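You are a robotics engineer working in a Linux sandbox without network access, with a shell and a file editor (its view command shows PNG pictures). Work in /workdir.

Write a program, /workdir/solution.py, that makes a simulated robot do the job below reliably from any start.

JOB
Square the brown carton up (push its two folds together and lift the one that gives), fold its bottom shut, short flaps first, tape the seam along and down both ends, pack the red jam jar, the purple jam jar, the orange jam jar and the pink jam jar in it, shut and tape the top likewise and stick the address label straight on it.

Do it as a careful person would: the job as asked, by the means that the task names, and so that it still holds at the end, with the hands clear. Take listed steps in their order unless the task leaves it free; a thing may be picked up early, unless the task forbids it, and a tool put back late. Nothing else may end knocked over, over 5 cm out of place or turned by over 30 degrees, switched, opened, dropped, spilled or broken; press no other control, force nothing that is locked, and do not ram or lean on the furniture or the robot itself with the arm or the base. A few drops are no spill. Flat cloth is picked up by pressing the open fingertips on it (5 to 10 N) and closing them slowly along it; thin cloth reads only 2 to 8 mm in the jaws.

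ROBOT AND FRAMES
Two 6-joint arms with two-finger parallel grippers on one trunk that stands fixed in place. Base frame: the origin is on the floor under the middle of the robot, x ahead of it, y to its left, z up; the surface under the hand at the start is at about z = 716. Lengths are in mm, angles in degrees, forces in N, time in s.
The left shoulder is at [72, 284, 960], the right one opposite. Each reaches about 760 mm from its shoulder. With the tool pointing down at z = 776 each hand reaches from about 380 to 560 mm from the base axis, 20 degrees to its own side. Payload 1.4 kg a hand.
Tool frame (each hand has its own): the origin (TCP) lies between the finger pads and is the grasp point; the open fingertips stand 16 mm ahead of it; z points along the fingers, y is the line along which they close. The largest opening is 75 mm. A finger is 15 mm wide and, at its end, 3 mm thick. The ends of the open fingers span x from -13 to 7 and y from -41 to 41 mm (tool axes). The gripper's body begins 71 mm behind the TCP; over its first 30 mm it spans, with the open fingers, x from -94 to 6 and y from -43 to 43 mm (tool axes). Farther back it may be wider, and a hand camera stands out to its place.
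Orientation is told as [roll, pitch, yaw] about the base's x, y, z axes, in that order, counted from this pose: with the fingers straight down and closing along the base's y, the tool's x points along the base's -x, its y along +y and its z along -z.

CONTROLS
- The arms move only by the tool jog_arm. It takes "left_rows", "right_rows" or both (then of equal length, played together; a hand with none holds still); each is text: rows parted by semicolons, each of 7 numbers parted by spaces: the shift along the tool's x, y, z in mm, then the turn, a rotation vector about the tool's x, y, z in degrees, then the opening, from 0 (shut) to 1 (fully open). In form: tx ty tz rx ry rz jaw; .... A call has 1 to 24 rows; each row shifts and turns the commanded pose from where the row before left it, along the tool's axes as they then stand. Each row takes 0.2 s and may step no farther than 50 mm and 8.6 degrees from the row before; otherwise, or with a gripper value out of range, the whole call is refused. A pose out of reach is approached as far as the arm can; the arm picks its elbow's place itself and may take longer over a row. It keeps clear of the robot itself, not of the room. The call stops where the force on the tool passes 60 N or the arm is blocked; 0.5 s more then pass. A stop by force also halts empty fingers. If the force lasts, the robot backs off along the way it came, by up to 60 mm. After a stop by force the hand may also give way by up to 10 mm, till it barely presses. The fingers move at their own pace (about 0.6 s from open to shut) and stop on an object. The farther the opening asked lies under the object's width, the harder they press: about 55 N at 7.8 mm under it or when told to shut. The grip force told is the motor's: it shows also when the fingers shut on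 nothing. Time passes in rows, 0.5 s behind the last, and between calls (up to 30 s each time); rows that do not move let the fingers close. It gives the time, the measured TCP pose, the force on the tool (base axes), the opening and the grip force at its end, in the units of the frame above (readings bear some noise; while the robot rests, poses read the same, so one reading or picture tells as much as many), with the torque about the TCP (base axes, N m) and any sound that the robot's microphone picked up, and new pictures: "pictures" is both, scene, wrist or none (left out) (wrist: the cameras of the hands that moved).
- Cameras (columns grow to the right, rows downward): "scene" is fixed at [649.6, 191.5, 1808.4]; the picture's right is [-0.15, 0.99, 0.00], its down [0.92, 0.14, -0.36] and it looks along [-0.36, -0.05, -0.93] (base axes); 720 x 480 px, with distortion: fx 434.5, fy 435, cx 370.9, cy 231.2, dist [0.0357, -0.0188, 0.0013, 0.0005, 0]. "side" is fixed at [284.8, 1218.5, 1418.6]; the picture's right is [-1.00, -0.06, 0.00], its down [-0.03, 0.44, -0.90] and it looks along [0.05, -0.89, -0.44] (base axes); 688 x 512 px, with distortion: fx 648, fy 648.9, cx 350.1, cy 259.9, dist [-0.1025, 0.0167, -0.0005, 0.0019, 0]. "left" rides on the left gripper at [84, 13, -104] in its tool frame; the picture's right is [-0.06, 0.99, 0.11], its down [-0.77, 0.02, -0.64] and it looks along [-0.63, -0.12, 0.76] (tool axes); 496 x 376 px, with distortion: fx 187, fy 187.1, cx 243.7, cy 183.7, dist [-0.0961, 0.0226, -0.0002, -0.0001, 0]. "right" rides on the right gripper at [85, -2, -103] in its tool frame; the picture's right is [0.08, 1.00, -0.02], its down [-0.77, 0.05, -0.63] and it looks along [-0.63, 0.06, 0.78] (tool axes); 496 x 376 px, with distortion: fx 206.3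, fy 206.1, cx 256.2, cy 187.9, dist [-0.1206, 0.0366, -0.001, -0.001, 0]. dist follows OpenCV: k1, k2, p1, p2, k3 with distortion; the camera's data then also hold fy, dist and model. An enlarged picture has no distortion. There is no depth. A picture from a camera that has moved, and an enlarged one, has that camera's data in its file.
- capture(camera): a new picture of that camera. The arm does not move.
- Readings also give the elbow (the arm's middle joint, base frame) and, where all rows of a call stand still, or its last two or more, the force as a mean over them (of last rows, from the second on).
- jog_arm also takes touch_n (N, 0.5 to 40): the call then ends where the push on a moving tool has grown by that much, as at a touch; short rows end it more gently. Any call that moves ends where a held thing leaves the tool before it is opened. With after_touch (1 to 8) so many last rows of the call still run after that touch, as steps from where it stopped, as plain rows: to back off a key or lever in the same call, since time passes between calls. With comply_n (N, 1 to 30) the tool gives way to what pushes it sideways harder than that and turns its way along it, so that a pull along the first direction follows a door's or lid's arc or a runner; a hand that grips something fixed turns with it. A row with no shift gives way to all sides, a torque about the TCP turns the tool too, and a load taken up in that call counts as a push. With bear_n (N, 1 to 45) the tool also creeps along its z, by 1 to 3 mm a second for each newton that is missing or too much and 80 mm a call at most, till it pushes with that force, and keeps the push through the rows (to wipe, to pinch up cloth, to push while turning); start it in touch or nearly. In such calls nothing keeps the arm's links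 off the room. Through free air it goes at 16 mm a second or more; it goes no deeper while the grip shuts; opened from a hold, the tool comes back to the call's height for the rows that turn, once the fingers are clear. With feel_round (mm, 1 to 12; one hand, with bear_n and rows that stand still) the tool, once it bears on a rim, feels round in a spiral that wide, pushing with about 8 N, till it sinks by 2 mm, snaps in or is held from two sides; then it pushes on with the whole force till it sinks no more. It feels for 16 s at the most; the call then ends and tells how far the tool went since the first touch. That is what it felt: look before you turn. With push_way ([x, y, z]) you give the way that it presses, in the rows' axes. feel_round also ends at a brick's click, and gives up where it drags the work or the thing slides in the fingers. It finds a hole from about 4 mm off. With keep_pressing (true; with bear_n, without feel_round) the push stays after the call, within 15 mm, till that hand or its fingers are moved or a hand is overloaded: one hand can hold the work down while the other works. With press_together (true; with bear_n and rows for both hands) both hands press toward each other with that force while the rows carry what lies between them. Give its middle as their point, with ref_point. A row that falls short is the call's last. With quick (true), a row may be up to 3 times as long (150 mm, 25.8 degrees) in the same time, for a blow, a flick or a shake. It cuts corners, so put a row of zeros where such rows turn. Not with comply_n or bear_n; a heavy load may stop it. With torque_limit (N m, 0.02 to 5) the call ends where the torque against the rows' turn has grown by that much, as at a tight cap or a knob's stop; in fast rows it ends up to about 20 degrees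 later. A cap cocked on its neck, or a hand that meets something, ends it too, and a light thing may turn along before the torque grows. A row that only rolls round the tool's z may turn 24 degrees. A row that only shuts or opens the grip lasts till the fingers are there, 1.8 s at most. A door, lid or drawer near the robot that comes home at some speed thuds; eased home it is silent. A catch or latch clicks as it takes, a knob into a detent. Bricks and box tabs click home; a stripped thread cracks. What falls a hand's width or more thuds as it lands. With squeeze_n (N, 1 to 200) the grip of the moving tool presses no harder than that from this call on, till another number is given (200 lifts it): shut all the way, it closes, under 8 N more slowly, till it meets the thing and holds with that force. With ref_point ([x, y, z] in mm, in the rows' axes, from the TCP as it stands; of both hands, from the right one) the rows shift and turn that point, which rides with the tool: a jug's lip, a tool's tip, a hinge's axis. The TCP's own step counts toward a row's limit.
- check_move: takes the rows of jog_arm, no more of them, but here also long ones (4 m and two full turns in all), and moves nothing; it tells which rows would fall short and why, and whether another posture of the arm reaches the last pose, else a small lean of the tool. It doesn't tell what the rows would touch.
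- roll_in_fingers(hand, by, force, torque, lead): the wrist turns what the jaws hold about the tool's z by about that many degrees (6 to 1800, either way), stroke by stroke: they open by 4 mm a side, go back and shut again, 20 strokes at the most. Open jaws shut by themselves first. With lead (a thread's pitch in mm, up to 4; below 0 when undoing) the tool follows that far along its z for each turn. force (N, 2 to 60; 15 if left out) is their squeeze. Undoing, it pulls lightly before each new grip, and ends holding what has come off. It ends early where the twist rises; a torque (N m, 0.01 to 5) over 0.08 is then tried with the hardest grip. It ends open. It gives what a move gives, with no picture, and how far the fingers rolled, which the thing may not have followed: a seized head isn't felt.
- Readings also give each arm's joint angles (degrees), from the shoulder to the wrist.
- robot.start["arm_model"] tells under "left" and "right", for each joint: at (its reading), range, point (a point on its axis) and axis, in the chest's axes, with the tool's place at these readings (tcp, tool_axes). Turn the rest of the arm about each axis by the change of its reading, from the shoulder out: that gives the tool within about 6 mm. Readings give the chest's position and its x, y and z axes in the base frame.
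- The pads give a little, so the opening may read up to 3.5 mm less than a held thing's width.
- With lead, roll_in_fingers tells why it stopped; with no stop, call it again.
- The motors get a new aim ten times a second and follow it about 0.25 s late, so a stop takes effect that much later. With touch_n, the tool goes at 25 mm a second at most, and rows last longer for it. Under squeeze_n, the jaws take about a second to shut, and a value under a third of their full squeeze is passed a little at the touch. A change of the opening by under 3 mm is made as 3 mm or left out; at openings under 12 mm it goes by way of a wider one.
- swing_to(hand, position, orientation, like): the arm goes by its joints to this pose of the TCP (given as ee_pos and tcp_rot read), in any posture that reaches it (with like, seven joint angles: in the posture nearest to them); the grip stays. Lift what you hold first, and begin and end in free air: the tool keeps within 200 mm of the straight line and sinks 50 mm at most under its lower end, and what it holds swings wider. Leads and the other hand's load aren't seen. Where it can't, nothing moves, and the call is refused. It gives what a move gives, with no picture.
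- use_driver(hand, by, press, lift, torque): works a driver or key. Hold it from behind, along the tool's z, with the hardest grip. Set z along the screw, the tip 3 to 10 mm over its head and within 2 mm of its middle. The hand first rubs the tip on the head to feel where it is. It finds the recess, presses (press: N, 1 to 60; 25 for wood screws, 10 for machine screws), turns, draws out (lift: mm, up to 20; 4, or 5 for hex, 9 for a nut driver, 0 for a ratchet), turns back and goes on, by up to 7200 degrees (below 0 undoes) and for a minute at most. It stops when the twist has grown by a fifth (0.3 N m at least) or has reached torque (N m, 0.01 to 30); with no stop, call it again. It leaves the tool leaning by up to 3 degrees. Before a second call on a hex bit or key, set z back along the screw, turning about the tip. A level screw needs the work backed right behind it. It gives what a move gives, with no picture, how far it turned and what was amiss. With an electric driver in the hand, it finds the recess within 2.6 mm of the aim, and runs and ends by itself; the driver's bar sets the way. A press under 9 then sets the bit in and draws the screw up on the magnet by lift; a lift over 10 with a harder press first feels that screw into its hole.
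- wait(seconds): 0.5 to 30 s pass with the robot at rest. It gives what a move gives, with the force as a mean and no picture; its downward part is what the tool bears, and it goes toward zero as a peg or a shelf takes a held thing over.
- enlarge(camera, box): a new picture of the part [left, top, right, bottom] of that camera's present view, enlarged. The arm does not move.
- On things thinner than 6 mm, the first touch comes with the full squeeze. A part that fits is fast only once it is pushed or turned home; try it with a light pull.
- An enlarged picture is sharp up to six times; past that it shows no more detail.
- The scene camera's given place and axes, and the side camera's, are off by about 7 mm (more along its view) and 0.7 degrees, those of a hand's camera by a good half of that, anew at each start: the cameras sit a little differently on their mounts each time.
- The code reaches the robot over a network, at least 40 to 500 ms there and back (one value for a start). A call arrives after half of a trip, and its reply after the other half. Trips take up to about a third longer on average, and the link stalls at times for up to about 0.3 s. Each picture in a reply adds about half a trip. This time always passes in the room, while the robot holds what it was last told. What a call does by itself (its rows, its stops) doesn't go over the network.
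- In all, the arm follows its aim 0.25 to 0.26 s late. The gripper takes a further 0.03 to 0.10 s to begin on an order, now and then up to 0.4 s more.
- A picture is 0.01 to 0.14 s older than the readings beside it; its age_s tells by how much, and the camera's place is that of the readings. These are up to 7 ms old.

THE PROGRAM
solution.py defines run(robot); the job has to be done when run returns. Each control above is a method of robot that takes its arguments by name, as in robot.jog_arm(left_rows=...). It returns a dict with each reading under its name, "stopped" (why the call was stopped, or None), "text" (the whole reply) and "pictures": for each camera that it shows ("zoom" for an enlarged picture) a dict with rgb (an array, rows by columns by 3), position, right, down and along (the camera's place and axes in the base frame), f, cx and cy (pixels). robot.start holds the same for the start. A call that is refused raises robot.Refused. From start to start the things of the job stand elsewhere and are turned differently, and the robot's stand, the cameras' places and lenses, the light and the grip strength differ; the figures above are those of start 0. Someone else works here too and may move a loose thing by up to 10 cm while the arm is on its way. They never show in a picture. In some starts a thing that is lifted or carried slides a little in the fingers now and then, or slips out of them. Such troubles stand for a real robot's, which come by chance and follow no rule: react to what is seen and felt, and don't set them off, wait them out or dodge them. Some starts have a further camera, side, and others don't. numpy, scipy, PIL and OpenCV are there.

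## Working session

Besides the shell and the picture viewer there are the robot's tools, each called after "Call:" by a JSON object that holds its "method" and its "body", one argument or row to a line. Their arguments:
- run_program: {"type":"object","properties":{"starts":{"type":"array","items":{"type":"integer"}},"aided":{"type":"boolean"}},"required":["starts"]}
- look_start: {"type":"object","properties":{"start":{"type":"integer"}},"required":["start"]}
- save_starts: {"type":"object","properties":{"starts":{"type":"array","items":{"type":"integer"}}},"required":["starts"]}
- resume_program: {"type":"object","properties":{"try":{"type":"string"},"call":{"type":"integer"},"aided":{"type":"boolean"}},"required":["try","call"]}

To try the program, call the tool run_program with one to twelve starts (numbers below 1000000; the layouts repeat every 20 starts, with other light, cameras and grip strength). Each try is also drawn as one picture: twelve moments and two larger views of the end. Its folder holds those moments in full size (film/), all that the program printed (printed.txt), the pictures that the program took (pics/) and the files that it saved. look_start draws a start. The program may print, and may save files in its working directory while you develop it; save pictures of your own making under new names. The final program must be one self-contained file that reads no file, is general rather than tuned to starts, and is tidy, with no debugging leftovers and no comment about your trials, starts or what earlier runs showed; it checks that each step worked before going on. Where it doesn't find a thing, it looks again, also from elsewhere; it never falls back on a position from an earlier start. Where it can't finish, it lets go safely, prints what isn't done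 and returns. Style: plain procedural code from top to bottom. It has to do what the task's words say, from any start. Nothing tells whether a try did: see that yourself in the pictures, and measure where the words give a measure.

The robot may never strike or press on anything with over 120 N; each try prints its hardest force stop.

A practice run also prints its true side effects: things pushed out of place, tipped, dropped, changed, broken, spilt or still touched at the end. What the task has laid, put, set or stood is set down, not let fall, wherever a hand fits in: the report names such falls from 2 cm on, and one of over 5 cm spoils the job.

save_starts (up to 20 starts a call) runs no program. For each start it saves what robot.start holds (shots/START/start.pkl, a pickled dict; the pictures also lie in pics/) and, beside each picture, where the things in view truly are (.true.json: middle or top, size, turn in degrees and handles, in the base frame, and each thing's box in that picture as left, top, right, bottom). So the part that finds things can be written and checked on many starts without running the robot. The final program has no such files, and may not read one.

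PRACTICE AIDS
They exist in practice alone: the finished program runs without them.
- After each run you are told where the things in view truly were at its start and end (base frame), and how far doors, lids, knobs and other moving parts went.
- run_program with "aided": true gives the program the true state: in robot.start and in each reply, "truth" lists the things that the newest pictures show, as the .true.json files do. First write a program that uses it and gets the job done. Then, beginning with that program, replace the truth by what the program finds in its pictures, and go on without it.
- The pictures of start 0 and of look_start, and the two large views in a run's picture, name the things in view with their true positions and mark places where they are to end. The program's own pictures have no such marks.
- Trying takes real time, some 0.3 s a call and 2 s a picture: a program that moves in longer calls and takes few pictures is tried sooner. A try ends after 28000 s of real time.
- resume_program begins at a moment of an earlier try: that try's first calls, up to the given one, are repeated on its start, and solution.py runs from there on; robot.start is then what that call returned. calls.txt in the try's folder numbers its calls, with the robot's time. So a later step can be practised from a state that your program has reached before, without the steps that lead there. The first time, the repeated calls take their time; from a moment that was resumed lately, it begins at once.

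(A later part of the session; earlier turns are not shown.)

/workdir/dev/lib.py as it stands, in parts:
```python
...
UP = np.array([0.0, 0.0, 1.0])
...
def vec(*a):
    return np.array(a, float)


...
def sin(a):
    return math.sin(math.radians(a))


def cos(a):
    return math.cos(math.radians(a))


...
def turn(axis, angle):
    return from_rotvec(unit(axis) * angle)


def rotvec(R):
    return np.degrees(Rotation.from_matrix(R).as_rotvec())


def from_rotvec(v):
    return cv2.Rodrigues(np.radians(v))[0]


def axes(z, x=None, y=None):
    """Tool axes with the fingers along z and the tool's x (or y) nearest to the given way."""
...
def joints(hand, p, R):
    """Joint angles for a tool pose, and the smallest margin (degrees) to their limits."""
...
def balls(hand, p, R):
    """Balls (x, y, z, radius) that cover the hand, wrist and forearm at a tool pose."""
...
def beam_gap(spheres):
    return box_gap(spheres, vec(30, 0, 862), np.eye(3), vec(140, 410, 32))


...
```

```bash
cd /workdir && cat dev/devlib.py dev/aid.py dev/steps.py dev/e10.py dev/dry.py v
```

```text
import pickle, os, json, time
from PIL import Image
DEV = {"n": 0, "t0": time.time(), "T": {}}
np.set_printoptions(precision=1, suppress=True, linewidth=200)


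class Counting:
    def __init__(self, robot):
        self._r = robot
        self.start = robot.start
        self.Refused = robot.Refused

    def __getattr__(self, name):
        f = getattr(self._r, name)

        def g(**k):
            save_state()
            r = f(**k)
            DEV["n"] += 1
            if "truth" in r:
                DEV["truth"] = r["truth"]
                with open("truth.jsonl", "a") as fh:
                    fh.write(json.dumps({"n": DEV["n"], "truth": r["truth"], "r": {a: b for a, b in r.items() if a.startswith(("left_", "right_", "clock"))}}) + "\n")
            for line in r["text"].split("\n"):
                if name in ("jog_arm", "wait") and not line.startswith(("left_", "right_", "clock", "chest", "left joints", "right joints", "stops so")):
                    print("   [%d] %s" % (DEV["n"], line[:130]))
            return r
        return g


def save_state():
    os.makedirs("state", exist_ok=True)
    pickle.dump(S, open("state/%d.pkl" % DEV["n"], "wb"))


def after_call(reply):
    reply.pop("pictures", None)
    save_state()


def begin(robot, resume=None):
    robot = Counting(robot)
    if resume:
        S.update(pickle.load(open("/workdir/runs/%s/state/%d.pkl" % resume, "rb")))
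        DEV["n"] = resume[1]
    else:
        S["reading"] = {k: v for k, v in robot.start.items() if k != "pictures"}
        S["aim"] = {h: (*pose(h), 1.0) for h in HANDS}
        S["cams"] = {c: {k: v for k, v in p.items() if k != "rgb"} for c, p in robot.start["pictures"].items()}
    DEV["truth"] = robot.start.get("truth", [])
    return robot


def check_tracks(tracks):
    for h, t in tracks.items():
        m = [joints(h, p, R) for p, R, _ in t]
        i = int(np.argmin([x[1] for x in m]))
        if m[i][1] < 0:
            print("   !! LIMIT call", DEV["n"] + 1, h, i, "/", len(t), t[i][0], m[i][0], round(m[i][1], 1))
        g = [beam_gap(balls(h, p, R)) for p, R, _ in t]
        if min(g) < 8:
            print("   !! BEAM call", DEV["n"] + 1, h, int(np.argmin(g)), "/", len(t), round(min(g)))
    n = max(len(t) for t in tracks.values())
    g = []
    for i in range(n):
        a, b = [balls(h, *(tracks[h][min(i, len(tracks[h]) - 1)] if h in tracks else S["aim"][h])[:2]) for h in HANDS]
        g.append((np.linalg.norm(a[:, None, :3] - b[None, :, :3], axis=2) - a[:, None, 3] - b[None, :, 3]).min())
    if min(g) < 8:
        print("   !! ARMS call", DEV["n"] + 1, int(np.argmin(g)), "/", n, round(min(g)))


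def truth(name):
    for t in DEV["truth"]:
        if t["name"] == name:
            return t


def show(tag=""):
    ang = " ".join("%s=%g" % ("".join(w[0] for w in t["name"].split()[2:]), t["now"]) for t in sorted(DEV["truth"], key=lambda t: t["name"].split()[::-1]) if t["name"].startswith("brown") and "now" in t and abs(t["now"]) > 0.9)
    c = truth("brown carton")
    print("[%d %.0fs/%.0fs] %s |" % (DEV["n"], S["reading"]["clock"], time.time() - DEV["t0"], tag), ang, "" if not c else "C%s y%d t%d" % ([int(v) for v in c["centre"]], c["yaw"], c["tilt"]),
          *["%s%s F%s g%.0f" % (h[0].upper(), fm(pose(h)[0] + 16 * pose(h)[1][:, 2]), fm(felt(h)), gap(h)) for h in HANDS], flush=True)


def snap(robot, tag, cam="side", at=None, size=250):
    if at is None:
        p = robot.capture(camera=cam)["pictures"][cam]
    else:
        c = S["cams"][cam]
        u, v = project(c, at)[0]
        w = size * c["f"] / np.dot(at - c["position"], c["along"])
        W, H = (720, 480) if cam == "scene" else (688, 512)
        p = robot.enlarge(camera=cam, box=[int(max(0, u - w)), int(max(0, v - w * H / W)), int(min(W, u + w)), int(min(H, v + w * H / W))])["pictures"]["zoom"]
    os.makedirs("my", exist_ok=True)
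    name = "my/%03d_%s_%s" % (DEV["n"], tag, cam)
    Image.fromarray(p["rgb"]).save(name + ".png")
    pickle.dump({k: v for k, v in p.items() if k != "rgb"}, open(name + ".pkl", "wb"))
    return p


def fm(v, d=0):
    return "(" + ",".join("%.*f" % (d, x + 0.0) for x in v) + ")"


def true_box(end):
    """Box frame from truth: columns a (long, away from the robot), b, n (towards the given end)."""
    P,Q=[],[]
    side={'front':(0,0,-76.75),'back':(0,0,76.75),'right':(101.75,0,0),'left':(-101.75,0,0)}
    for t in DEV['truth']:
        w=t['name'].split()
        if w[0]!='brown' or w[-1]=='inside': continue
        if len(w)==2: P.append(side['front']); Q.append(t['centre'])
        elif w[-1]=='wall': P.append(side[w[2]]); Q.append(t['centre'])
        elif w[-1]=='flap':
            P.append(vec(*side[w[2]])+vec(0,(48.2 if w[2] in('front','back') else 44.4)*(1 if w[3]=='top' else -1),0)); Q.append(t['pivot'])
    P,Q=np.array(P,float),np.array(Q,float)
    A=Rotation.align_vectors(Q-Q.mean(0),P-P.mean(0))[0].as_matrix()
    c=Q.mean(0)-A@P.mean(0); n=A[:,1]*(1 if end=='top' else -1); a=A[:,0]*np.sign(A[0,0]+A[1,0])
    return c,np.column_stack([a,np.cross(n,a),n])

def bshow(tag,end='bottom'):
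    show(tag)
    try:
        c,B=true_box(end); print('    box',fm(c),'az %.0f'%atan(B[1,0],B[0,0]),'n',fm(B[:,2],2))
    except Exception as e: print(e)

def tip(p, R, jaw=None, at=(0, 0, 16)):
    return p - R @ vec(*at), R, jaw


def press(hand, p, R, push, at=(0, 0, 16)):
    return pushing(hand, p - R @ vec(*at), R, push, at)


def lean(way, angle, x):
    return axes(unit(way) * sin(angle) - UP * cos(angle), x=x)


PARK = {"left": (vec(330, 380, 980), lean(vec(1, 0, 0), 15, vec(-1, 0, 0))), "right": (vec(330, -380, 980), lean(vec(1, 0, 0), 15, vec(-1, 0, 0)))}


def stand_up(robot):
    c, B = true_box('bottom')
    at, G = vec(-101.75, -22, 100), axes(vec(0, sin(45), -cos(45)), x=vec(0, -1, 0))
    p, R = c + B @ at, B @ G
    swing(robot, right=(p - R[:, 2] * 110 - B[:, 0] * 60, R, 0.9))
    move(robot, right=[(p - R[:, 2] * 90,), (p,)], step=15)
    grip(robot, right=0)
    bshow('pinched')
    goal, E = vec(410, 30, S['table'] + 124), turn(UP, 22)
    spin = rotvec(E @ B.T)
    way = []
    for k in np.linspace(0, 1, 15):
        A = from_rotvec(spin * k) @ B
        m = c + (goal - c) * k
        m[2] = S['table'] + 35 + np.abs(A[2]) @ vec(104, 79, 125)
        way.append((m + A @ at, A @ G))
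    move(robot, right=way, step=15)
    bshow('turned')
    move(robot, right=(goal + E @ at - UP * 2,), step=8)
    bshow('down')
    grip(robot, right=0.6)
    move(robot, right=(goal + E @ (at - G[:, 2] * 75),), step=15)
    bshow('free')


def fold(robot, end, c, B, pair, angles, radius, dwell):
    a, b, n = B.T
    if pair == 'short':
        out, half, high = a, 101.75, 44.4
        tools = {'left': axes(-UP - b * .6 + a * .1, x=b), 'right': axes(-UP + b * .4 + a * .5, x=-b)}
    else:
        out, half, high = b, 76.75, 48.2
        tools = {'left': axes(-UP - b * .6 + a * .1, x=-a), 'right': axes(-UP + b * .6 + a * .3, x=-a)}
    def at(angle, push, extra=0):
        ways = {}
        for h, s in zip(HANDS, (1, -1)):
            along, normal = n * cos(angle) - s * out * sin(angle), s * out * cos(angle) + n * sin(angle)
            ways[h] = (*press(h, c + s * out * half + n * high + along * radius + normal * 4 + extra * UP, tools[h], -normal * push), 0.0)
        return ways
    swing(robot, **at(-55, 0, 70))
    move(robot, **at(-55, 0))
    last = -55
    for angle in angles:
        path = [at(k, np.interp(k, [0, 25], [0, 6])) for k in np.linspace(last, angle, 2 + int((angle - last) / 8))]
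        move(robot, **{h: [w[h] for w in path] for h in HANDS}, step=12)
        bshow('%s %d' % (pair, angle), end)
        last = angle
    robot.wait(seconds=dwell)
    return at
def run(robot):
    robot=begin(robot,('020_start8',42)); S['table']=726
    p,R=pose('left')
    move(robot,left=[(p+UP*22,R),(p+UP*22-R[:,2]*70,)],right=(pose('right')[0]+vec(-40,-30,40),))
    move(robot,left=(pose('left')[0]+vec(-20,60,160),))
    swing(robot,left=PARK['left'])
    stand_up(robot)
    robot.capture(camera='scene')
    c,B=true_box('bottom')
    at=fold(robot,'bottom',c,B,'short',(45,90,112),48,6)
    snap(robot,'short','side',c+UP*50,260)
    move(robot,**at(100,0,90),step=15); bshow('released')
    robot.capture(camera='scene')
    c,B=true_box('bottom')
    at=fold(robot,'bottom',c,B,'long',(15,45,92),55,6)
    snap(robot,'long','side',c+UP*50,260)
    move(robot,**at(80,0,90),step=15); bshow('released')
    snap(robot,'rel','side',c+UP*50,260)
"""Runs solution.py on an ideal stand-in, to find reach problems and typos."""
import sys,os,pickle,json,re,glob,io,contextlib,shutil
import numpy as np
sys.path.insert(0,'/workdir'); import solution as M
from scipy.spatial.transform import Rotation
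src=open('/workdir/solution.py').read()
m=re.search(r"begin\(robot, *\('(\w+)', *(\d+)\)\)",src)
s=int(m.group(1).split('start')[1]) if m else int(sys.argv[1])
st=pickle.load(open(f'/workdir/shots/{s%20}/start.pkl','rb'))
sys.path.insert(0,'/workdir/dev'); from maps import things
tr=things(s%20)
if m:
    for l in open(f'/workdir/runs/{m.group(1)}/truth.jsonl'):
        d=json.loads(l)
        if d['n']<=int(m.group(2)): tr=list({**{t['name']+(str(i) if t['name']=='jam jar' else ''):t for i,t in enumerate(tr)},**{t['name']:t for t in d['truth'] if t['name']!='jam jar'}}.values())
class Fake:
    class Refused(Exception): pass
    start=dict(st,truth=tr); cur=None; t=0
    def rep(s):
        r={'stopped':None,'text':'','clock':s.t,'truth':tr}
        if s.cur is None: s.cur={h:list(M.S['aim'][h]) for h in M.HANDS}
        for h,(p,R,j) in s.cur.items():
            r[h+'_ee_pos']=list(p); r[h+'_tcp_rot']=list(Rotation.from_matrix(R@M.DOWN_POSE).as_euler('xyz',degrees=True)); r[h+'_ft_force']=[0,0,0]; r[h+'_finger_gap']=j*75; r[h+'_wrist_torque']=[0,0,0]
        return r
    def jog_arm(s,**k):
        s.rep()
        for h in M.HANDS:
            rows=k.get(h+'_rows')
            if rows:
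                n=len(rows.split(';'))
                for row in rows.split(';'):
                    v=np.array(row.split(),float); p,R,_=s.cur[h]
                    assert np.linalg.norm(v[:3])<=50 and np.linalg.norm(v[3:6])<=8.6 and 0<=v[6]<=1,row
                    s.cur[h]=[p+R@v[:3],R@M.from_rotvec(v[3:6]),v[6]]
        s.t+=1+.2*n
        return s.rep()
    def wait(s,seconds): s.t+=seconds; return s.rep()
    def capture(s,camera): return {'text':'','pictures':st['pictures'],'truth':tr}
    def enlarge(s,camera,box): return {'text':'','pictures':{'zoom':st['pictures'][camera]},'truth':tr}
shutil.rmtree('/tmp/dry',ignore_errors=True); os.makedirs('/tmp/dry'); os.chdir('/tmp/dry')
import warnings; warnings.simplefilter('ignore')
f=Fake(); b=io.StringIO()
try:
    with contextlib.redirect_stdout(b): M.run(f)
finally:
    print('\n'.join(l for l in b.getvalue().split('\n') if '!!' in l or l.startswith('#'))); print('dry time',round(f.t))
#!/bin/bash
# v cols width [pattern] : montage of newest run's own pictures
cd /workdir; r=${RUN:-$(ls -d runs/* | tail -1)}; python3 dev/m.py out/a.png $1 $2 $(ls $r/my/*.png | grep -E "${3:-.}")
```

```bash
cd /workdir && sed -i "s/'020_start8',42/'020_start8',41/" dev/e10.py && ./mk dev/aid.py dev/steps.py dev/e10.py && python3 dev/dry.py 8; cat runs/020_start8/calls.txt | tail -5 | cut -c1-150; cat dev/g.py dev/e7.py dev/e8.py dev/s1.py dev/s2.py
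```

```text
   !! BEAM call 42 left 8 / 9 8
   !! LIMIT call 46 right 10 / 11 [393.3 -11.2 830.3] [  58.9   34.4  118.6    6.   130.5 -123.3] -5.3
   !! LIMIT call 48 right 2 / 23 [393.3 -11.2 869.9] [  58.9   28.1  117.    13.9  130.5 -123.3] -5.3
   !! LIMIT call 53 right 24 / 25 [419.  -62.  894.7] [ 22.3  24.3 100.4  46.   73.4 120.7] -2.7
   !! LIMIT call 55 right 0 / 3 [419.  -62.  871.4] [ 22.3  26.3 103.1  41.2  73.4 120.7] -2.7
   !! LIMIT call 56 right 17 / 18 [448.8  31.3 848.3] [ 32.1  36.   97.8  24.2  75.3 131.8] -13.8
   !! ARMS call 56 17 / 18 -2
   !! LIMIT call 57 right 2 / 7 [464.7  31.7 846.4] [ 31.7  38.3  93.8  25.9  76.8 132.2] -14.2
   !! ARMS call 57 3 / 7 -6
   !! LIMIT call 58 right 0 / 4 [492.5  20.2 837.7] [ 29.7  43.2  85.8  31.3  79.1 131.3] -13.3
   !! ARMS call 58 0 / 4 -1
   !! LIMIT call 61 right 0 / 7 [498.9   6.6 840.9] [ 28.   44.8  80.4  38.8  79.2 129.5] -11.5
   !! ARMS call 61 6 / 7 -4
   !! LIMIT call 63 right 21 / 22 [381.1  36.1 974. ] [ 47.4  59.9  13.8  98.4  84.1 -35.8] -10.6
   !! ARMS call 63 21 / 22 -51
   !! LIMIT call 64 right 0 / 3 [386.8  42.3 957.6] [ 47.4  59.1  19.6  93.4  84.1 -35.8] -5.4
   !! ARMS call 64 2 / 3 -45
   !! LIMIT call 65 left 11 / 12 [413.5  78.5 763.8] [ -33.1   44.6   92.5   47.4   74.3 -118.1] -0.1
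   !! LIMIT call 65 right 0 / 12 [398.1  54.6 924.7] [ 47.4  66.1  13.8  92.2  84.1 -35.8] -4.5
   !! ARMS call 65 6 / 12 -50
   !! LIMIT call 66 left 4 / 7 [436.8  73.3 786.8] [ -32.5   42.8   89.9   47.6   73.2 -118.2] -0.2
   !! LIMIT call 66 right 6 / 7 [431.9  71.5 846. ] [ 47.1  75.2  14.2  80.8  87.8 -35.8] -2.1
   !! ARMS call 66 4 / 7 -53
   !! LIMIT call 67 right 3 / 7 [456.1  65.6 841.4] [ 45.2  76.1  13.8  77.8  88.7 -37.7] -2.4
   !! ARMS call 67 5 / 7 -53
   !! LIMIT call 70 right 6 / 7 [410.   49.3 914.3] [ 46.   67.3  13.8  91.1  83.9 -37.2] -3.4
   !! ARMS call 70 0 / 7 -51
dry time 79
38 87.2 s jog_arm
39 107.9 s wait
40 111.1 s jog_arm
41 114.2 s jog_arm
42 129.9 s wait
def tip(p,R,at=(0,0,16)): return p-R@vec(*at)
ROLLER=vec(141.5,-50.5,0)
def gshow(tag):
    t=truth('red tape gun'); p,R=pose('left')
    s=''
    if t: s='gun %s y%d t%d in hand c%s h%s'%(fm(t['centre']),t['yaw'],t['tilt'],fm(R.T@(vec(*t['centre'])-p)),fm(R.T@(vec(*t['handles'][0])-p)))
    if 'roller' in S: s+=' roller %s F%s'%(fm(p+R@S['roller']),fm(felt('left',S['roller']),1))
    print('[%d] %s'%(DEV['n'],tag),s,'gap %.1f'%gap('left'),fm(force('left')),[x for x in DEV['truth'] if 'tape' in x['name'] and 'gun' not in x['name']])
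def tip(p,R,at=(0,0,16)): return p-R@vec(*at)
ROLLER=vec(141.5,-50.5,0)
def gshow(tag):
    t=truth('red tape gun'); p,R=pose('left')
    s=''
    if t: s='gun %s y%d t%d in hand c%s h%s'%(fm(t['centre']),t['yaw'],t['tilt'],fm(R.T@(vec(*t['centre'])-p)),fm(R.T@(vec(*t['handles'][0])-p)))
    if 'roller' in S: s+=' roller %s F%s'%(fm(p+R@S['roller']),fm(felt('left',S['roller']),1))
    print('[%d] %s'%(DEV['n'],tag),s,'gap %.1f'%gap('left'),fm(force('left')),[x for x in DEV['truth'] if 'tape' in x['name'] and 'gun' not in x['name']])
def run(robot):
    robot=begin(robot)
    g=vec(457,305,755-5); G=turn(UP,-5)
    R=G@axes(vec(sin(10),0,-cos(10)),x=vec(-1,0,0)); a=vec(-66,-17,-2)
    swing(robot,left=(g+G@a+UP*80,R,0.7))
    move(robot,left=(g+G@a,R),step=15); grip(robot,left=0); gshow('gripped')
    piv=g+G@vec(20,0,0); T=turn(UP,60)
    way=[(piv+turn(UP,k)@(g+G@a-piv)+UP*25,turn(UP,k)@R) for k in range(0,61,6)]
    move(robot,left=way[0],step=8); gshow('lifted')
    move(robot,left=way[1:]+[(way[-1][0]-UP*25,)],step=12); grip(robot,left=0.7); gshow('turned')
    g=piv+T@(g-piv); G=T@G
    Rg=axes(vec(sin(10),0,-cos(10)),x=vec(1,0,0)); a=vec(-44,-17,-3)
    move(robot,left=(pose('left')[0]+UP*80,))
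    swing(robot,left=(g+G@a+UP*80,G@Rg,0.7)); robot.capture(camera='left'); gshow('above')
    t=truth('red tape gun'); g=vec(*t['centre'])-UP*5; G=turn(UP,t['yaw'])
    move(robot,left=[(g+G@a+UP*50,G@Rg),(g+G@a,G@Rg)],step=15); grip(robot,left=0); gshow('gripped')
    S['roller']=Rg.T@(ROLLER-a); S['Rg']=Rg
    move(robot,left=(g+G@a+UP*150,),step=15); gshow('lifted')
    t=vec(cos(40),sin(40),0)
    def at(roller,beta):
        gx=-UP*sin(beta)-t*cos(beta); gy=UP*cos(beta)-t*sin(beta); R=np.column_stack([gx,gy,np.cross(gx,gy)])@Rg
        return roller-R@S['roller'],R
    r0=vec(420,-30,750)
    swing(robot,left=at(r0+UP*60,80),step=25); gshow('upright')
    snap(robot,'up','side',r0+UP*150,250)
    snap(robot,'up','left')
def run(robot):
    robot=begin(robot,('022_start8',15))
    Rg=S['Rg']
    t=vec(cos(35),sin(35),0)
    def at(roller,beta,F=(0,0,0)):
        gx=-UP*sin(beta)-t*cos(beta); gy=UP*cos(beta)-t*sin(beta); R=turn(t,3.3)@np.column_stack([gx,gy,np.cross(gx,gy)])@Rg
        return pushing('left',*pushing('left',roller-R@S['roller'],R,UP*4,(60,0,0)),vec(*F),S['roller'])
    r0=vec(430,10,748)
    move(robot,left=at(r0+UP*20,80),step=15); gshow('above')
    move(robot,left=[at(r0,80),at(r0,80,-UP*4)],step=6); gshow('down')
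    for s,b,F in ((0,80,4),(30,80,14),(60,40,4),(90,40,12)):
        move(robot,left=[at(r0+t*s,b,-UP*F),at(r0+t*(s+30),b,-UP*F)],step=8); gshow('roll')
    snap(robot,'rolled','side',r0+t*60+UP*20,130)
    robot.capture(camera='side')
    move(robot,left=[at(r0+t*120+UP*3,40),at(r0+t*165+UP*20,40)],step=6); gshow('span')
    move(robot,left=[at(r0+t*165+UP*20,b) for b in range(45,96,5)],step=12); gshow('tipped')
    snap(robot,'span','side',r0+t*100+UP*20,130)
    move(robot,left=[at(r0+t*165+UP*20,b) for b in range(100,136,5)],step=12); gshow('tipped')
    snap(robot,'tipped','side',r0+t*100+UP*20,130)
    move(robot,left=at(r0+t*190+UP*0,135),step=6); gshow('pulled')
    move(robot,left=[at(r0+t*190+UP*(15+145-b),b) for b in range(135,79,-5)],step=12); gshow('away')
    snap(robot,'away','side',r0+t*100+UP*20,130)
import sys; sys.path.insert(0,'/workdir/dev')
from lib import *
ROLLER=vec(141.5,-50.5,0)
def tool(roller,t,beta,delta,gxp=-60,flip=False):
    gx=-UP*sin(beta)-t*cos(beta); gy=UP*cos(beta)-t*sin(beta); G=np.column_stack([gx,gy,np.cross(gx,gy)])
    Rg=axes(vec(sin(delta),0,-cos(delta)),x=vec(1 if flip else -1,0,0))
    return roller+G@(vec(gxp,-17,-4)-ROLLER),G@Rg
if __name__=='__main__':
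  for hand in HANDS:
   for flip in (False,True):
    for delta in (0,20,40):
      out=[]
      for az in range(0,360,15):
        t=vec(cos(az),sin(az),0); best=(-99,)
        for cx in (330,380,430,480):
            m=99
            for H in (100,176):
                c=vec(cx,0,720+H)
                for s,z,b in ((-116,-50,92),(-116,12,92),(-60,12,85),(40,12,55),(116,12,30),(116,-60,30),(116,-60,55)):
                    p,R=tool(c+t*s+UP*z,t,b,delta,flip=flip)
                    m=min(m,joints(hand,p,R)[1],beam_gap(balls(hand,p,R))/2)
            best=max(best,(m,cx))
        if best[0]>0: out.append('%d:%d@%d'%(az,*best))
      print(hand,'flip' if flip else 'dflt',delta,' '.join(out))
import sys,itertools; sys.path.insert(0,'/workdir/dev')
from lib import *
from s1 import tool
def tip(p,R,at=(0,0,16)): return p-R@vec(*at),R
def lean(way,a,x):
    return axes(unit(way)*sin(a)-UP*cos(a),x=x)
def score(seq):
    m=[99,99,99]
    for l,r in seq:
        B=[]
        for h,x in zip(HANDS,(l,r)):
            if x is None: continue
            m[0]=min(m[0],joints(h,*x)[1]*2); B.append(balls(h,*x)); m[1]=min(m[1],beam_gap(B[-1]))
        if len(B)==2:
            a,b=B; m[2]=min(m[2],(np.linalg.norm(a[:,None,:3]-b[None,:,:3],axis=2)-a[:,None,3]-b[None,:,3]).min())
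    return min(m)
def best(f,*grids):
    return max((score(f(*g)),g) for g in itertools.product(*grids))
if __name__=='__main__':
 for az in (20,30,40):
  t=vec(cos(az),sin(az),0); b=np.cross(UP,t)
  for x,y in ((370,-50),(410,-50),(450,-50),(370,30),(410,30),(450,30),(370,100),(410,100)):
    o=[]
    cs=[vec(x,y,720+H) for H in (100,175)]
    def gun(d): return [(tool(c+t*s+UP*z,t,be,d,-44,True),None) for c in cs for s,z,be in ((-130,-50,98),(-116,12,92),(40,12,55),(116,12,30),(116,-60,30),(116,-60,55))]
    def hold(L,ph): 
        w=turn(UP,ph)@b; return [(None,tip(c+t*s+b*15,lean(w,L,w))) for c in cs for s in (30,-55)]
    def short(l1,o1,l2,o2):
        RL=axes(-UP-b*l1-t*o1,x=b); RR=axes(-UP+b*l2+t*o2,x=-b)
        return [(tip(c+t*s+UP*z,RL),tip(c-t*s+UP*z,RR)) for c in cs for s,z in ((125,60),(56,-15))]
    def long(l1,o1,o2):
        RL=axes(-UP-b*l1+t*o1,x=-t); RR=axes(-UP+b*l1+t*o2,x=-t)
        return [(tip(c+b*s+UP*z,RL),tip(c-b*s+UP*z,RR)) for c in cs for s,z in ((125,60),(25,0))]
    def clamp(a1,a2):
        RL=lean(-b,35,-t); RR=lean(b,35,-t)
        return [(tip(vec(x,y,720+z)+b*78,turn(b,-a1+k)@RL),tip(vec(x,y,720+z)-b*78,turn(b,-a2+k)@RR)) for k,z in ((0,124),(0,104),(45,175),(90,104),(90,50))]
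    print(az,x,y,*['%s %d %s'%(f.__name__,*best(f,*g)) for f,g in ((gun,[(0,10,20)]),(hold,[(40,),(-40,-20,0)]),(short,[(.3,.6),(-.2,0,.2),(0,.4),(.3,.7)]),(long,[(.6,),(0,.3),(0,.3)]),(clamp,[(45,60,75),(45,60,75)]))],sep=' | ')
```

View /workdir/start0/pics/000_scene.png

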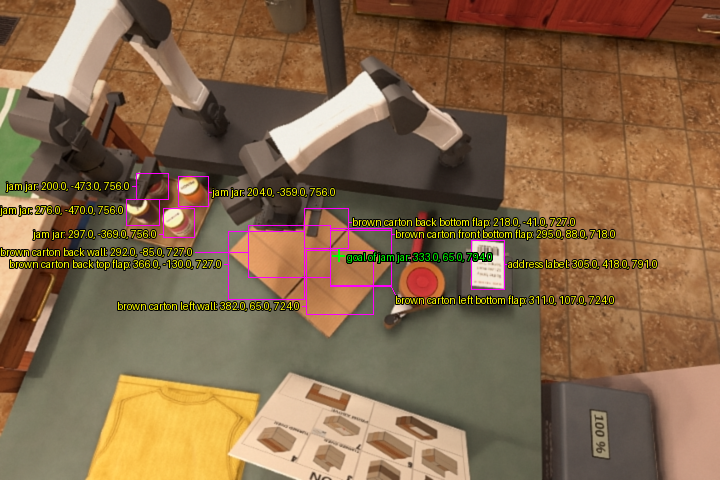

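```bash
cd /workdir && cat dev/maps.py && python3 dev/maps.py && ls out | head -50
```

```text
import sys,json,pickle; sys.path.insert(0,'/workdir/dev')
from lib import *
from PIL import Image
def things(s):
    T={}
    for c in ('scene','side','left','right'):
        try: t=json.load(open(f'/workdir/shots/{s}/pics/000_{c}.true.json'))['things']
        except: continue
        for x in t: T[(x['name'],str(x.get('centre')))]=x
    return list(T.values())
def table(s): return [t for t in things(s) if t['name']=='brown carton inside'][0]['top'][2]-78.5
if __name__=='__main__':
    outs=[]
    for s in range(20):
        cam=pickle.load(open(f'shots/{s}/start.pkl','rb'))['pictures']['scene']
        y,x=np.meshgrid(np.arange(720,-720,-4),np.arange(960,40,-4))
        uv=project(cam,np.stack([x,y,0*x+table(s)],-1).reshape(-1,3)).reshape(*x.shape,2).astype(np.float32)
        o=cv2.remap(cam['rgb'],uv[...,0],uv[...,1],cv2.INTER_AREA)
        for k in range(200,960,200): o[(960-k)//4,::3]=(255,255,0)
        for k in range(-600,700,300): o[::3,(720-k)//4]=(255,255,0)
        cv2.putText(o,str(s),(5,20),0,.6,(255,255,255),2)
        outs.append(o)
    Image.fromarray(np.vstack([np.hstack(outs[i:i+4]) for i in range(0,20,4)])).save('out/a.png')
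a.png
b.png
m0.png
m1.png
m2.png
m3.png
s.png
```

View /workdir/out/a.png

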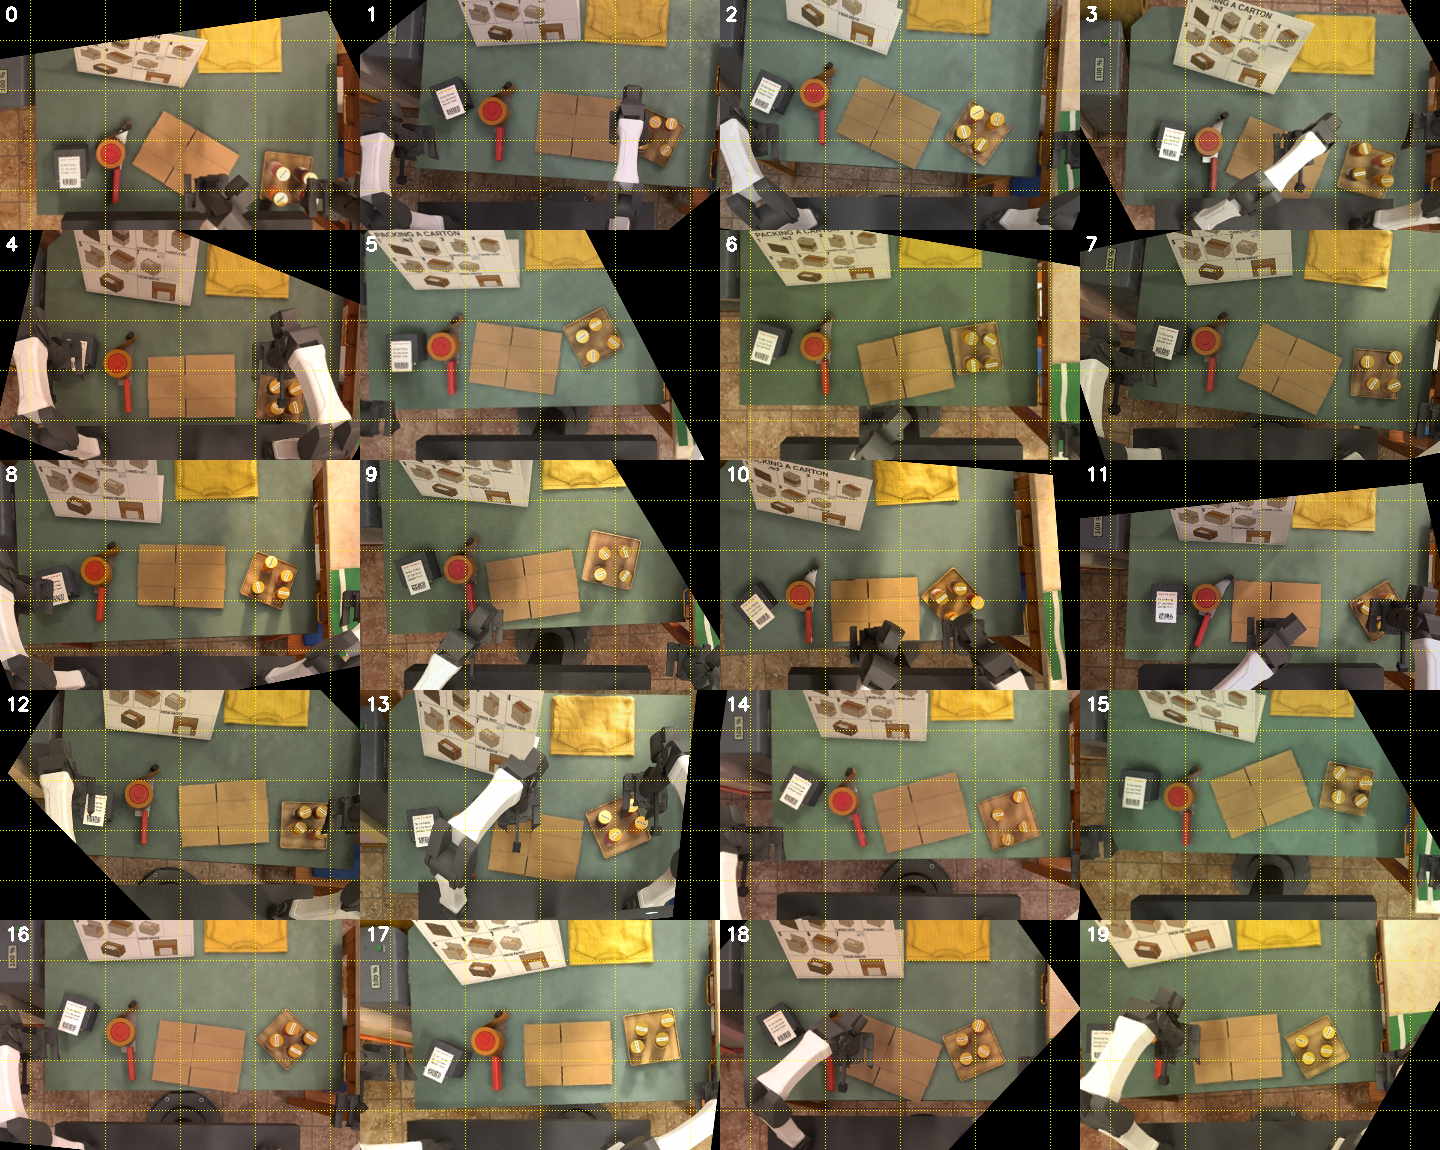

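```bash
cd /workdir && cat > dev/s3.py <<'E'
import sys,itertools; sys.path.insert(0,'/workdir/dev')
from lib import *
def path(c,B,goal,E,at,G):
    spin=rotvec(E@B.T); w=[(c+B@at,B@G)]
    for k in np.linspace(0,1,7):
        A=from_rotvec(spin*k)@B; m=c+(goal-c)*k; m[2]=720+35+np.abs(A[2])@vec(104,79,125); w.append((m+A@at,A@G))
    return w+[(goal+E@at,E@G)]
for yaw in (-80,-90,-97,-110,-120):
  for cx,cy in ((450,70),(500,70),(450,140)):
    a=-vec(cos(yaw),sin(yaw),0); n=np.cross(UP,a); B=np.column_stack([a,-UP,n]); c=vec(cx,cy,798)
    out=[]
    for h,s in (('right',-1),('left',1)):
      for sx in (1,-1):
       for az in (22,202):
        r=[]
        for ang in (20,30,45,60,70,80):
            G=axes(vec(0,sin(ang),-cos(ang)),x=vec(0,sx,0))
            w=path(c,B,vec(410,30,844),turn(UP,az),vec(s*101.75,-22,100),G)
            r.append((min(min(joints(h,*x)[1],beam_gap(balls(h,*x))/2) for x in w),ang))
        if max(r)[0]>-3: out.append('%s sx%d az%d: %d@%d'%(h,sx,az,*max(r)))
    print(yaw,cx,cy,out)
E
python3 dev/s3.py
```

```text
-80 450 70 ['right sx1 az22: 19@60']
-80 500 70 ['right sx1 az22: 21@45']
-80 450 140 ['right sx1 az22: 20@60']
-90 450 70 ['right sx1 az22: 17@70']
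-90 500 70 ['right sx1 az22: 20@45']
-90 450 140 ['right sx1 az22: 17@70', 'right sx-1 az22: -1@60']
-97 450 70 ['right sx1 az22: 12@70', 'right sx-1 az22: 3@60']
-97 500 70 ['right sx1 az22: 19@45']
-97 450 140 ['right sx1 az22: 12@70', 'right sx-1 az22: 9@60']
-110 450 70 ['right sx1 az22: 8@80', 'right sx-1 az22: 16@70']
-110 500 70 ['right sx1 az22: 18@60', 'right sx-1 az22: 17@60']
-110 450 140 ['right sx1 az22: 8@80', 'right sx-1 az22: 16@70']
-120 450 70 ['right sx1 az22: 8@80', 'right sx-1 az22: 13@70']
-120 500 70 ['right sx1 az22: 17@70', 'right sx-1 az22: 16@70']
-120 450 140 ['right sx1 az22: 8@80', 'right sx-1 az22: 13@70']
```

```bash
cd /workdir && sed -i 's/axes(vec(0, sin(45), -cos(45)), x=vec(0, -1, 0))/axes(vec(0, sin(60), -cos(60)), x=vec(0, -1, 0))/; s/vec(-101.75, -22, 100)/vec(-101.75, -22, 104)/' dev/steps.py && ./mk dev/aid.py dev/steps.py dev/e10.py && python3 dev/dry.py 8 | head -4
```

```text
   !! BEAM call 42 left 8 / 9 8
   !! LIMIT call 46 right 10 / 11 [389.3 -10.8 830.4] [  55.6   31.8  111.2   23.6  116.9 -121.6] -3.6
   !! LIMIT call 48 right 0 / 23 [389.3 -10.8 843.5] [  55.6   30.   110.3   26.2  116.9 -121.6] -3.6
   !! LIMIT call 53 right 25 / 26 [419.  -62.  894.7] [ 22.3  24.3 100.4  46.   73.4 120.7] -2.7
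```

Call:
{"method": "resume_program", "body": {
  "try": "020_start8",
  "call": 41,
  "aided": true
}}

```text
start 8: the program ran to its end; ended at 185 s after 29 calls; force stops 0; side effects: none; picture: runs/026_start8/film.png
truly, at the start (base frame, mm): brown carton middle [490.0, 56.0, 728.0], turned -92.0 degrees; jam jar middle [404.0, -410.0, 764.0], turned 81.0 degrees; brown carton inside top [448.0, 58.0, 805.0], turned -92.0 degrees; jam jar middle [425.0, -314.0, 764.0], turned 14.0 degrees; jam jar middle [522.0, -363.0, 764.0], turned -23.0 degrees; jam jar middle [469.0, -422.0, 764.0], turned -18.0 degrees; address label middle [417.0, 453.0, 802.0], turned -76.0 degrees; hand towel middle [326.0, -770.0, 887.0], its own corners [[190.0, -1007.0, 887.0], [488.0, -983.0, 887.0], [457.0, -541.0, 887.0], [159.0, -565.0, 887.0]], 100% lying open; soap bar drawer middle [352.0, -704.0, 782.0], slid to 0.0 (shut 0.0, open 270.0); label feeder middle [442.0, 459.0, 764.0], turned -76.0 degrees; red tape gun middle [457.0, 305.0, 755.0], turned -5.0 degrees; jar tray middle [469.0, -369.0, 733.0], turned -112.0 degrees; brown carton left bottom flap middle [408.0, 84.0, 735.0], turned to 0.0 degrees (shut 90.0, open 0.0)
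truly, at the end (base frame, mm): brown carton middle [358.0, 98.0, 850.0], turned -138.0 degrees; jam jar middle [404.0, -410.0, 764.0], turned 81.0 degrees; brown carton inside top [408.0, 40.0, 893.0], turned -138.0 degrees; jam jar middle [425.0, -314.0, 764.0], turned 14.0 degrees; jam jar middle [522.0, -363.0, 764.0], turned -23.0 degrees; jam jar middle [469.0, -422.0, 764.0], turned -18.0 degrees; address label middle [417.0, 453.0, 802.0], turned -76.0 degrees; brown carton front bottom flap middle [357.0, 98.0, 937.0], turned to -1.0 degrees (shut 90.0, open 0.0); brown carton right bottom flap middle [344.0, -21.0, 923.0], turned to 43.2 degrees (shut 90.0, open 0.0); brown carton left bottom flap middle [463.0, 93.0, 930.0], turned to 21.2 degrees (shut 90.0, open 0.0); brown carton back bottom flap middle [452.0, -46.0, 932.0], turned to -29.2 degrees (shut 90.0, open 0.0); brown carton back wall middle [440.0, -32.0, 850.0], turned to 99.4 degrees (shut 90.0, open 0.0); brown carton right wall middle [322.0, -35.0, 850.0], turned to 80.6 degrees (shut 90.0, open 0.0); brown carton left wall middle [475.0, 100.0, 850.0], turned to 80.6 degrees (shut 90.0, open 0.0); brown carton front top flap middle [358.0, 97.0, 764.0], turned to 0.8 degrees (shut 90.0, open 0.0); brown carton back top flap middle [439.0, -31.0, 764.0], turned to 1.4 degrees (shut 90.0, open 0.0)
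truly, parts that move: soap bar drawer slides from 0 (shut) to 270 (open) mm: 0 at the start, 0 to 0 on the way, 0 at the end; brown carton left bottom flap turns from 90 (shut) to 0 (open) degrees: 0 at the start, 0 to 41.9 on the way, 21.2 at the end; brown carton right bottom flap turns from 90 (shut) to 0 (open) degrees: -1.2 at the start, -4.4 to 75.3 on the way, 43.2 at the end; brown carton back bottom flap turns from 90 (shut) to 0 (open) degrees: -27.4 at the start, -31.5 to -27.4 on the way, -29.2 at the end; brown carton front bottom flap turns from 90 (shut) to 0 (open) degrees: -0.1 at the start, -7.8 to 0.1 on the way, -1 at the end; brown carton back wall turns from 90 (shut) to 0 (open) degrees: 156.9 at the start, 45 to 157.4 on the way, 99.4 at the end; brown carton right wall turns from 90 (shut) to 0 (open) degrees: 23.1 at the start, 22.6 to 135 on the way, 80.6 at the end; brown carton left wall turns from 90 (shut) to 0 (open) degrees: 23.1 at the start, 22.6 to 99.9 on the way, 80.6 at the end
[49 138s/126s] down | bbf=-27.4 btf=-5 bw=105.3 lw=74.7 rw=74.7 C[363, 139, 855] y-145 t92 L(334,382,963) F(-0,-0,1) g0 R(318,-16,958) F(0,5,-5) g3
    box (389,65,852) az 30 n (0.02,-0.01,1.00)
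[51 141s/129s] free | bbf=-27.4 bw=105.3 rw=74.7 C[363, 138, 850] y-145 t90 L(334,382,963) F(-0,-0,1) g0 R(344,-76,984) F(-0,0,-0) g45
    box (390,63,850) az 29 n (0.00,0.02,1.00)
[55 150s/138s] short 45 | bbf=-27.4 fbf=-5.2 lbf=28.9 rbf=39.9 bw=104.1 lw=75.9 rw=75.9 C[358, 135, 850] y-144 t90 L(454,106,932) F(-3,-3,-5) g0 R(330,28,931) F(3,2,-4) g0
    box (387,64,850) az 32 n (-0.00,0.00,1.00)
[56 152s/141s] short 90 | bbf=-31.5 fbf=-7.8 lbf=37.7 rbf=69 bw=103.6 lw=76.4 rw=76.4 C[358, 134, 850] y-144 t90 L(461,100,915) F(-1,-3,-9) g0 R(342,33,909) F(3,4,-12) g0
    box (387,63,850) az 32 n (-0.00,-0.00,1.00)
[57 153s/144s] short 112 | bbf=-31.4 fbf=-6.5 lbf=41.7 rbf=73.3 bw=100.6 lw=79.4 rw=79.4 C[357, 135, 850] y-145 t90 L(473,100,904) F(-0,-2,-9) g0 R(345,37,904) F(3,5,-16) g0
    box (390,66,850) az 32 n (0.00,-0.00,1.00)
[60 163s/157s] released | bbf=-29.5 fbf=-1.5 lbf=22.3 rbf=43.3 bw=99.8 lw=80.2 rw=80.2 C[328, 125, 850] y-136 t90 L(440,92,978) F(-0,-0,1) g0 R(343,39,977) F(-0,-1,1) g0
    box (371,61,850) az 41 n (0.00,0.00,1.00)
   !! LIMIT call 62 right 12 / 13 [437.  -48.9 999.2] [ 23.   59.7  13.8 100.7  56.6 -12. ] -12.9
   !! ARMS call 62 2 / 13 7
   [62] right hand out of reach, approached as far as the arm can: row 11 (row 11: joint 4 at its end (1 is at the shoulder); short by 6.0
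[64 171s/165s] long 15 | bbf=-29.5 fbf=-1.3 lbf=22.3 rbf=43.2 btf=1.5 ftf=1 bw=99.6 lw=80.4 rw=80.4 C[343, 111, 858] y-138 t93 L(338,104,961) F(0,-0,-0) g0 R(403,21,955) F(-0,0,-0) g0
    box (385,47,854) az 38 n (0.04,-0.04,1.00)
[65 172s/167s] long 45 | bbf=-29.5 fbf=-1.2 lbf=22.2 rbf=43.2 bw=99.5 lw=80.5 rw=80.5 C[358, 94, 850] y-137 t90 L(348,91,939) F(1,-1,-2) g0 R(383,38,928) F(-0,-1,-0) g0
    box (402,30,850) az 39 n (-0.01,0.00,1.00)
[66 174s/170s] long 92 | bbf=-29.5 fbf=-1.4 lbf=23 rbf=43.2 btf=2.1 bw=99.5 lw=80.5 rw=80.5 C[363, 95, 854] y-137 t90 L(334,95,875) F(0,-0,-1) g0 R(396,43,893) F(-1,-0,-4) g0
    box (405,31,854) az 39 n (0.03,0.02,1.00)
   !! LIMIT call 69 right 8 / 9 [ 388.4   34.7 1015.3] [34.7 52.3 24.7 89.7 58.6  1.7] -1.7
[69 184s/181s] released | bbf=-29.2 fbf=-1 lbf=21.2 rbf=43.2 btf=1.4 bw=99.4 lw=80.6 rw=80.6 C[358, 98, 850] y-138 t90 L(356,80,1000) F(-1,0,1) g0 R(388,45,1001) F(-1,-1,0) g0
    box (399,33,850) az 37 n (-0.00,-0.00,1.00)
```

View /workdir/runs/026_start8/film.png

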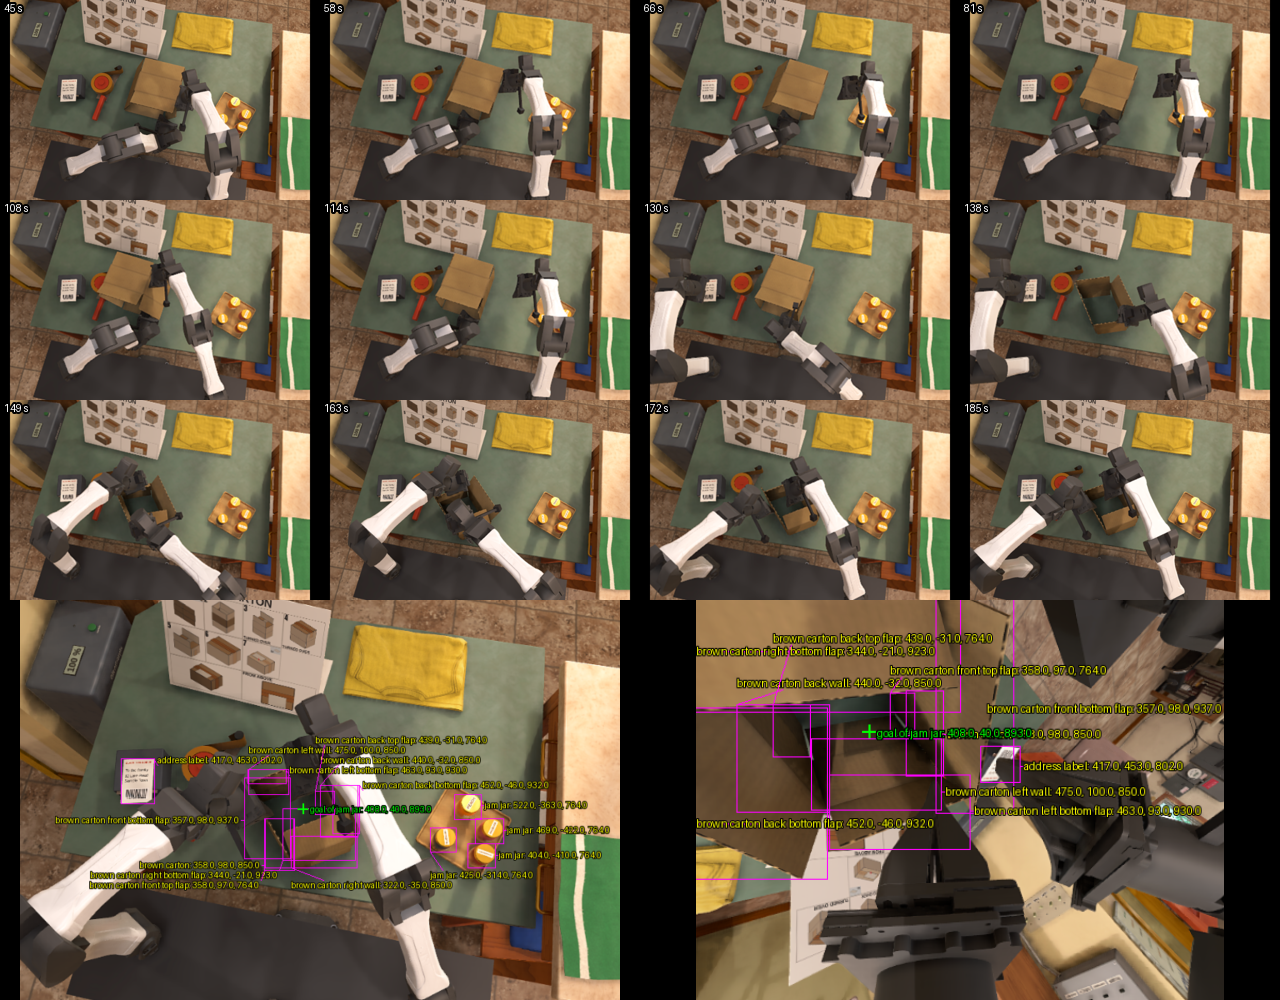

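```bash
cd /workdir && head -12 runs/026_start8/printed.txt | cut -c1-220; ./v 3 520
```

```text
   !! BEAM call 42 left 8 / 9 8
[47 131s/114s] pinched | bbf=-27.4 rbf=1.1 bw=92.1 lw=87.9 rw=87.9 C[498, 84, 728] y-99 t0 L(334,382,963) F(-0,-0,1) g0 R(385,-8,815) F(0,0,-1) g3
    box (497,81,805) az 80 n (-0.99,0.17,-0.00)
[48 136s/123s] turned | bbf=-27.4 rbf=-4.4 bw=105.2 lw=74.8 rw=74.8 C[358, 133, 860] y-144 t91 L(334,382,963) F(-0,-0,1) g0 R(319,-18,975) F(1,1,1) g3
    box (385,60,860) az 31 n (0.09,0.05,1.00)
[49 138s/126s] down | bbf=-27.4 btf=-5 bw=105.3 lw=74.7 rw=74.7 C[363, 139, 855] y-145 t92 L(334,382,963) F(-0,-0,1) g0 R(318,-16,958) F(0,5,-5) g3
    box (389,65,852) az 30 n (0.02,-0.01,1.00)
[51 141s/129s] free | bbf=-27.4 bw=105.3 rw=74.7 C[363, 138, 850] y-145 t90 L(334,382,963) F(-0,-0,1) g0 R(344,-76,984) F(-0,0,-0) g45
    box (390,63,850) az 29 n (0.00,0.02,1.00)
[55 150s/138s] short 45 | bbf=-27.4 fbf=-5.2 lbf=28.9 rbf=39.9 bw=104.1 lw=75.9 rw=75.9 C[358, 135, 850] y-144 t90 L(454,106,932) F(-3,-3,-5) g0 R(330,28,931) F(3,2,-4) g0
    box (387,64,850) az 32 n (-0.00,0.00,1.00)
[56 152s/141s] short 90 | bbf=-31.5 fbf=-7.8 lbf=37.7 rbf=69 bw=103.6 lw=76.4 rw=76.4 C[358, 134, 850] y-144 t90 L(461,100,915) F(-1,-3,-9) g0 R(342,33,909) F(3,4,-12) g0
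```

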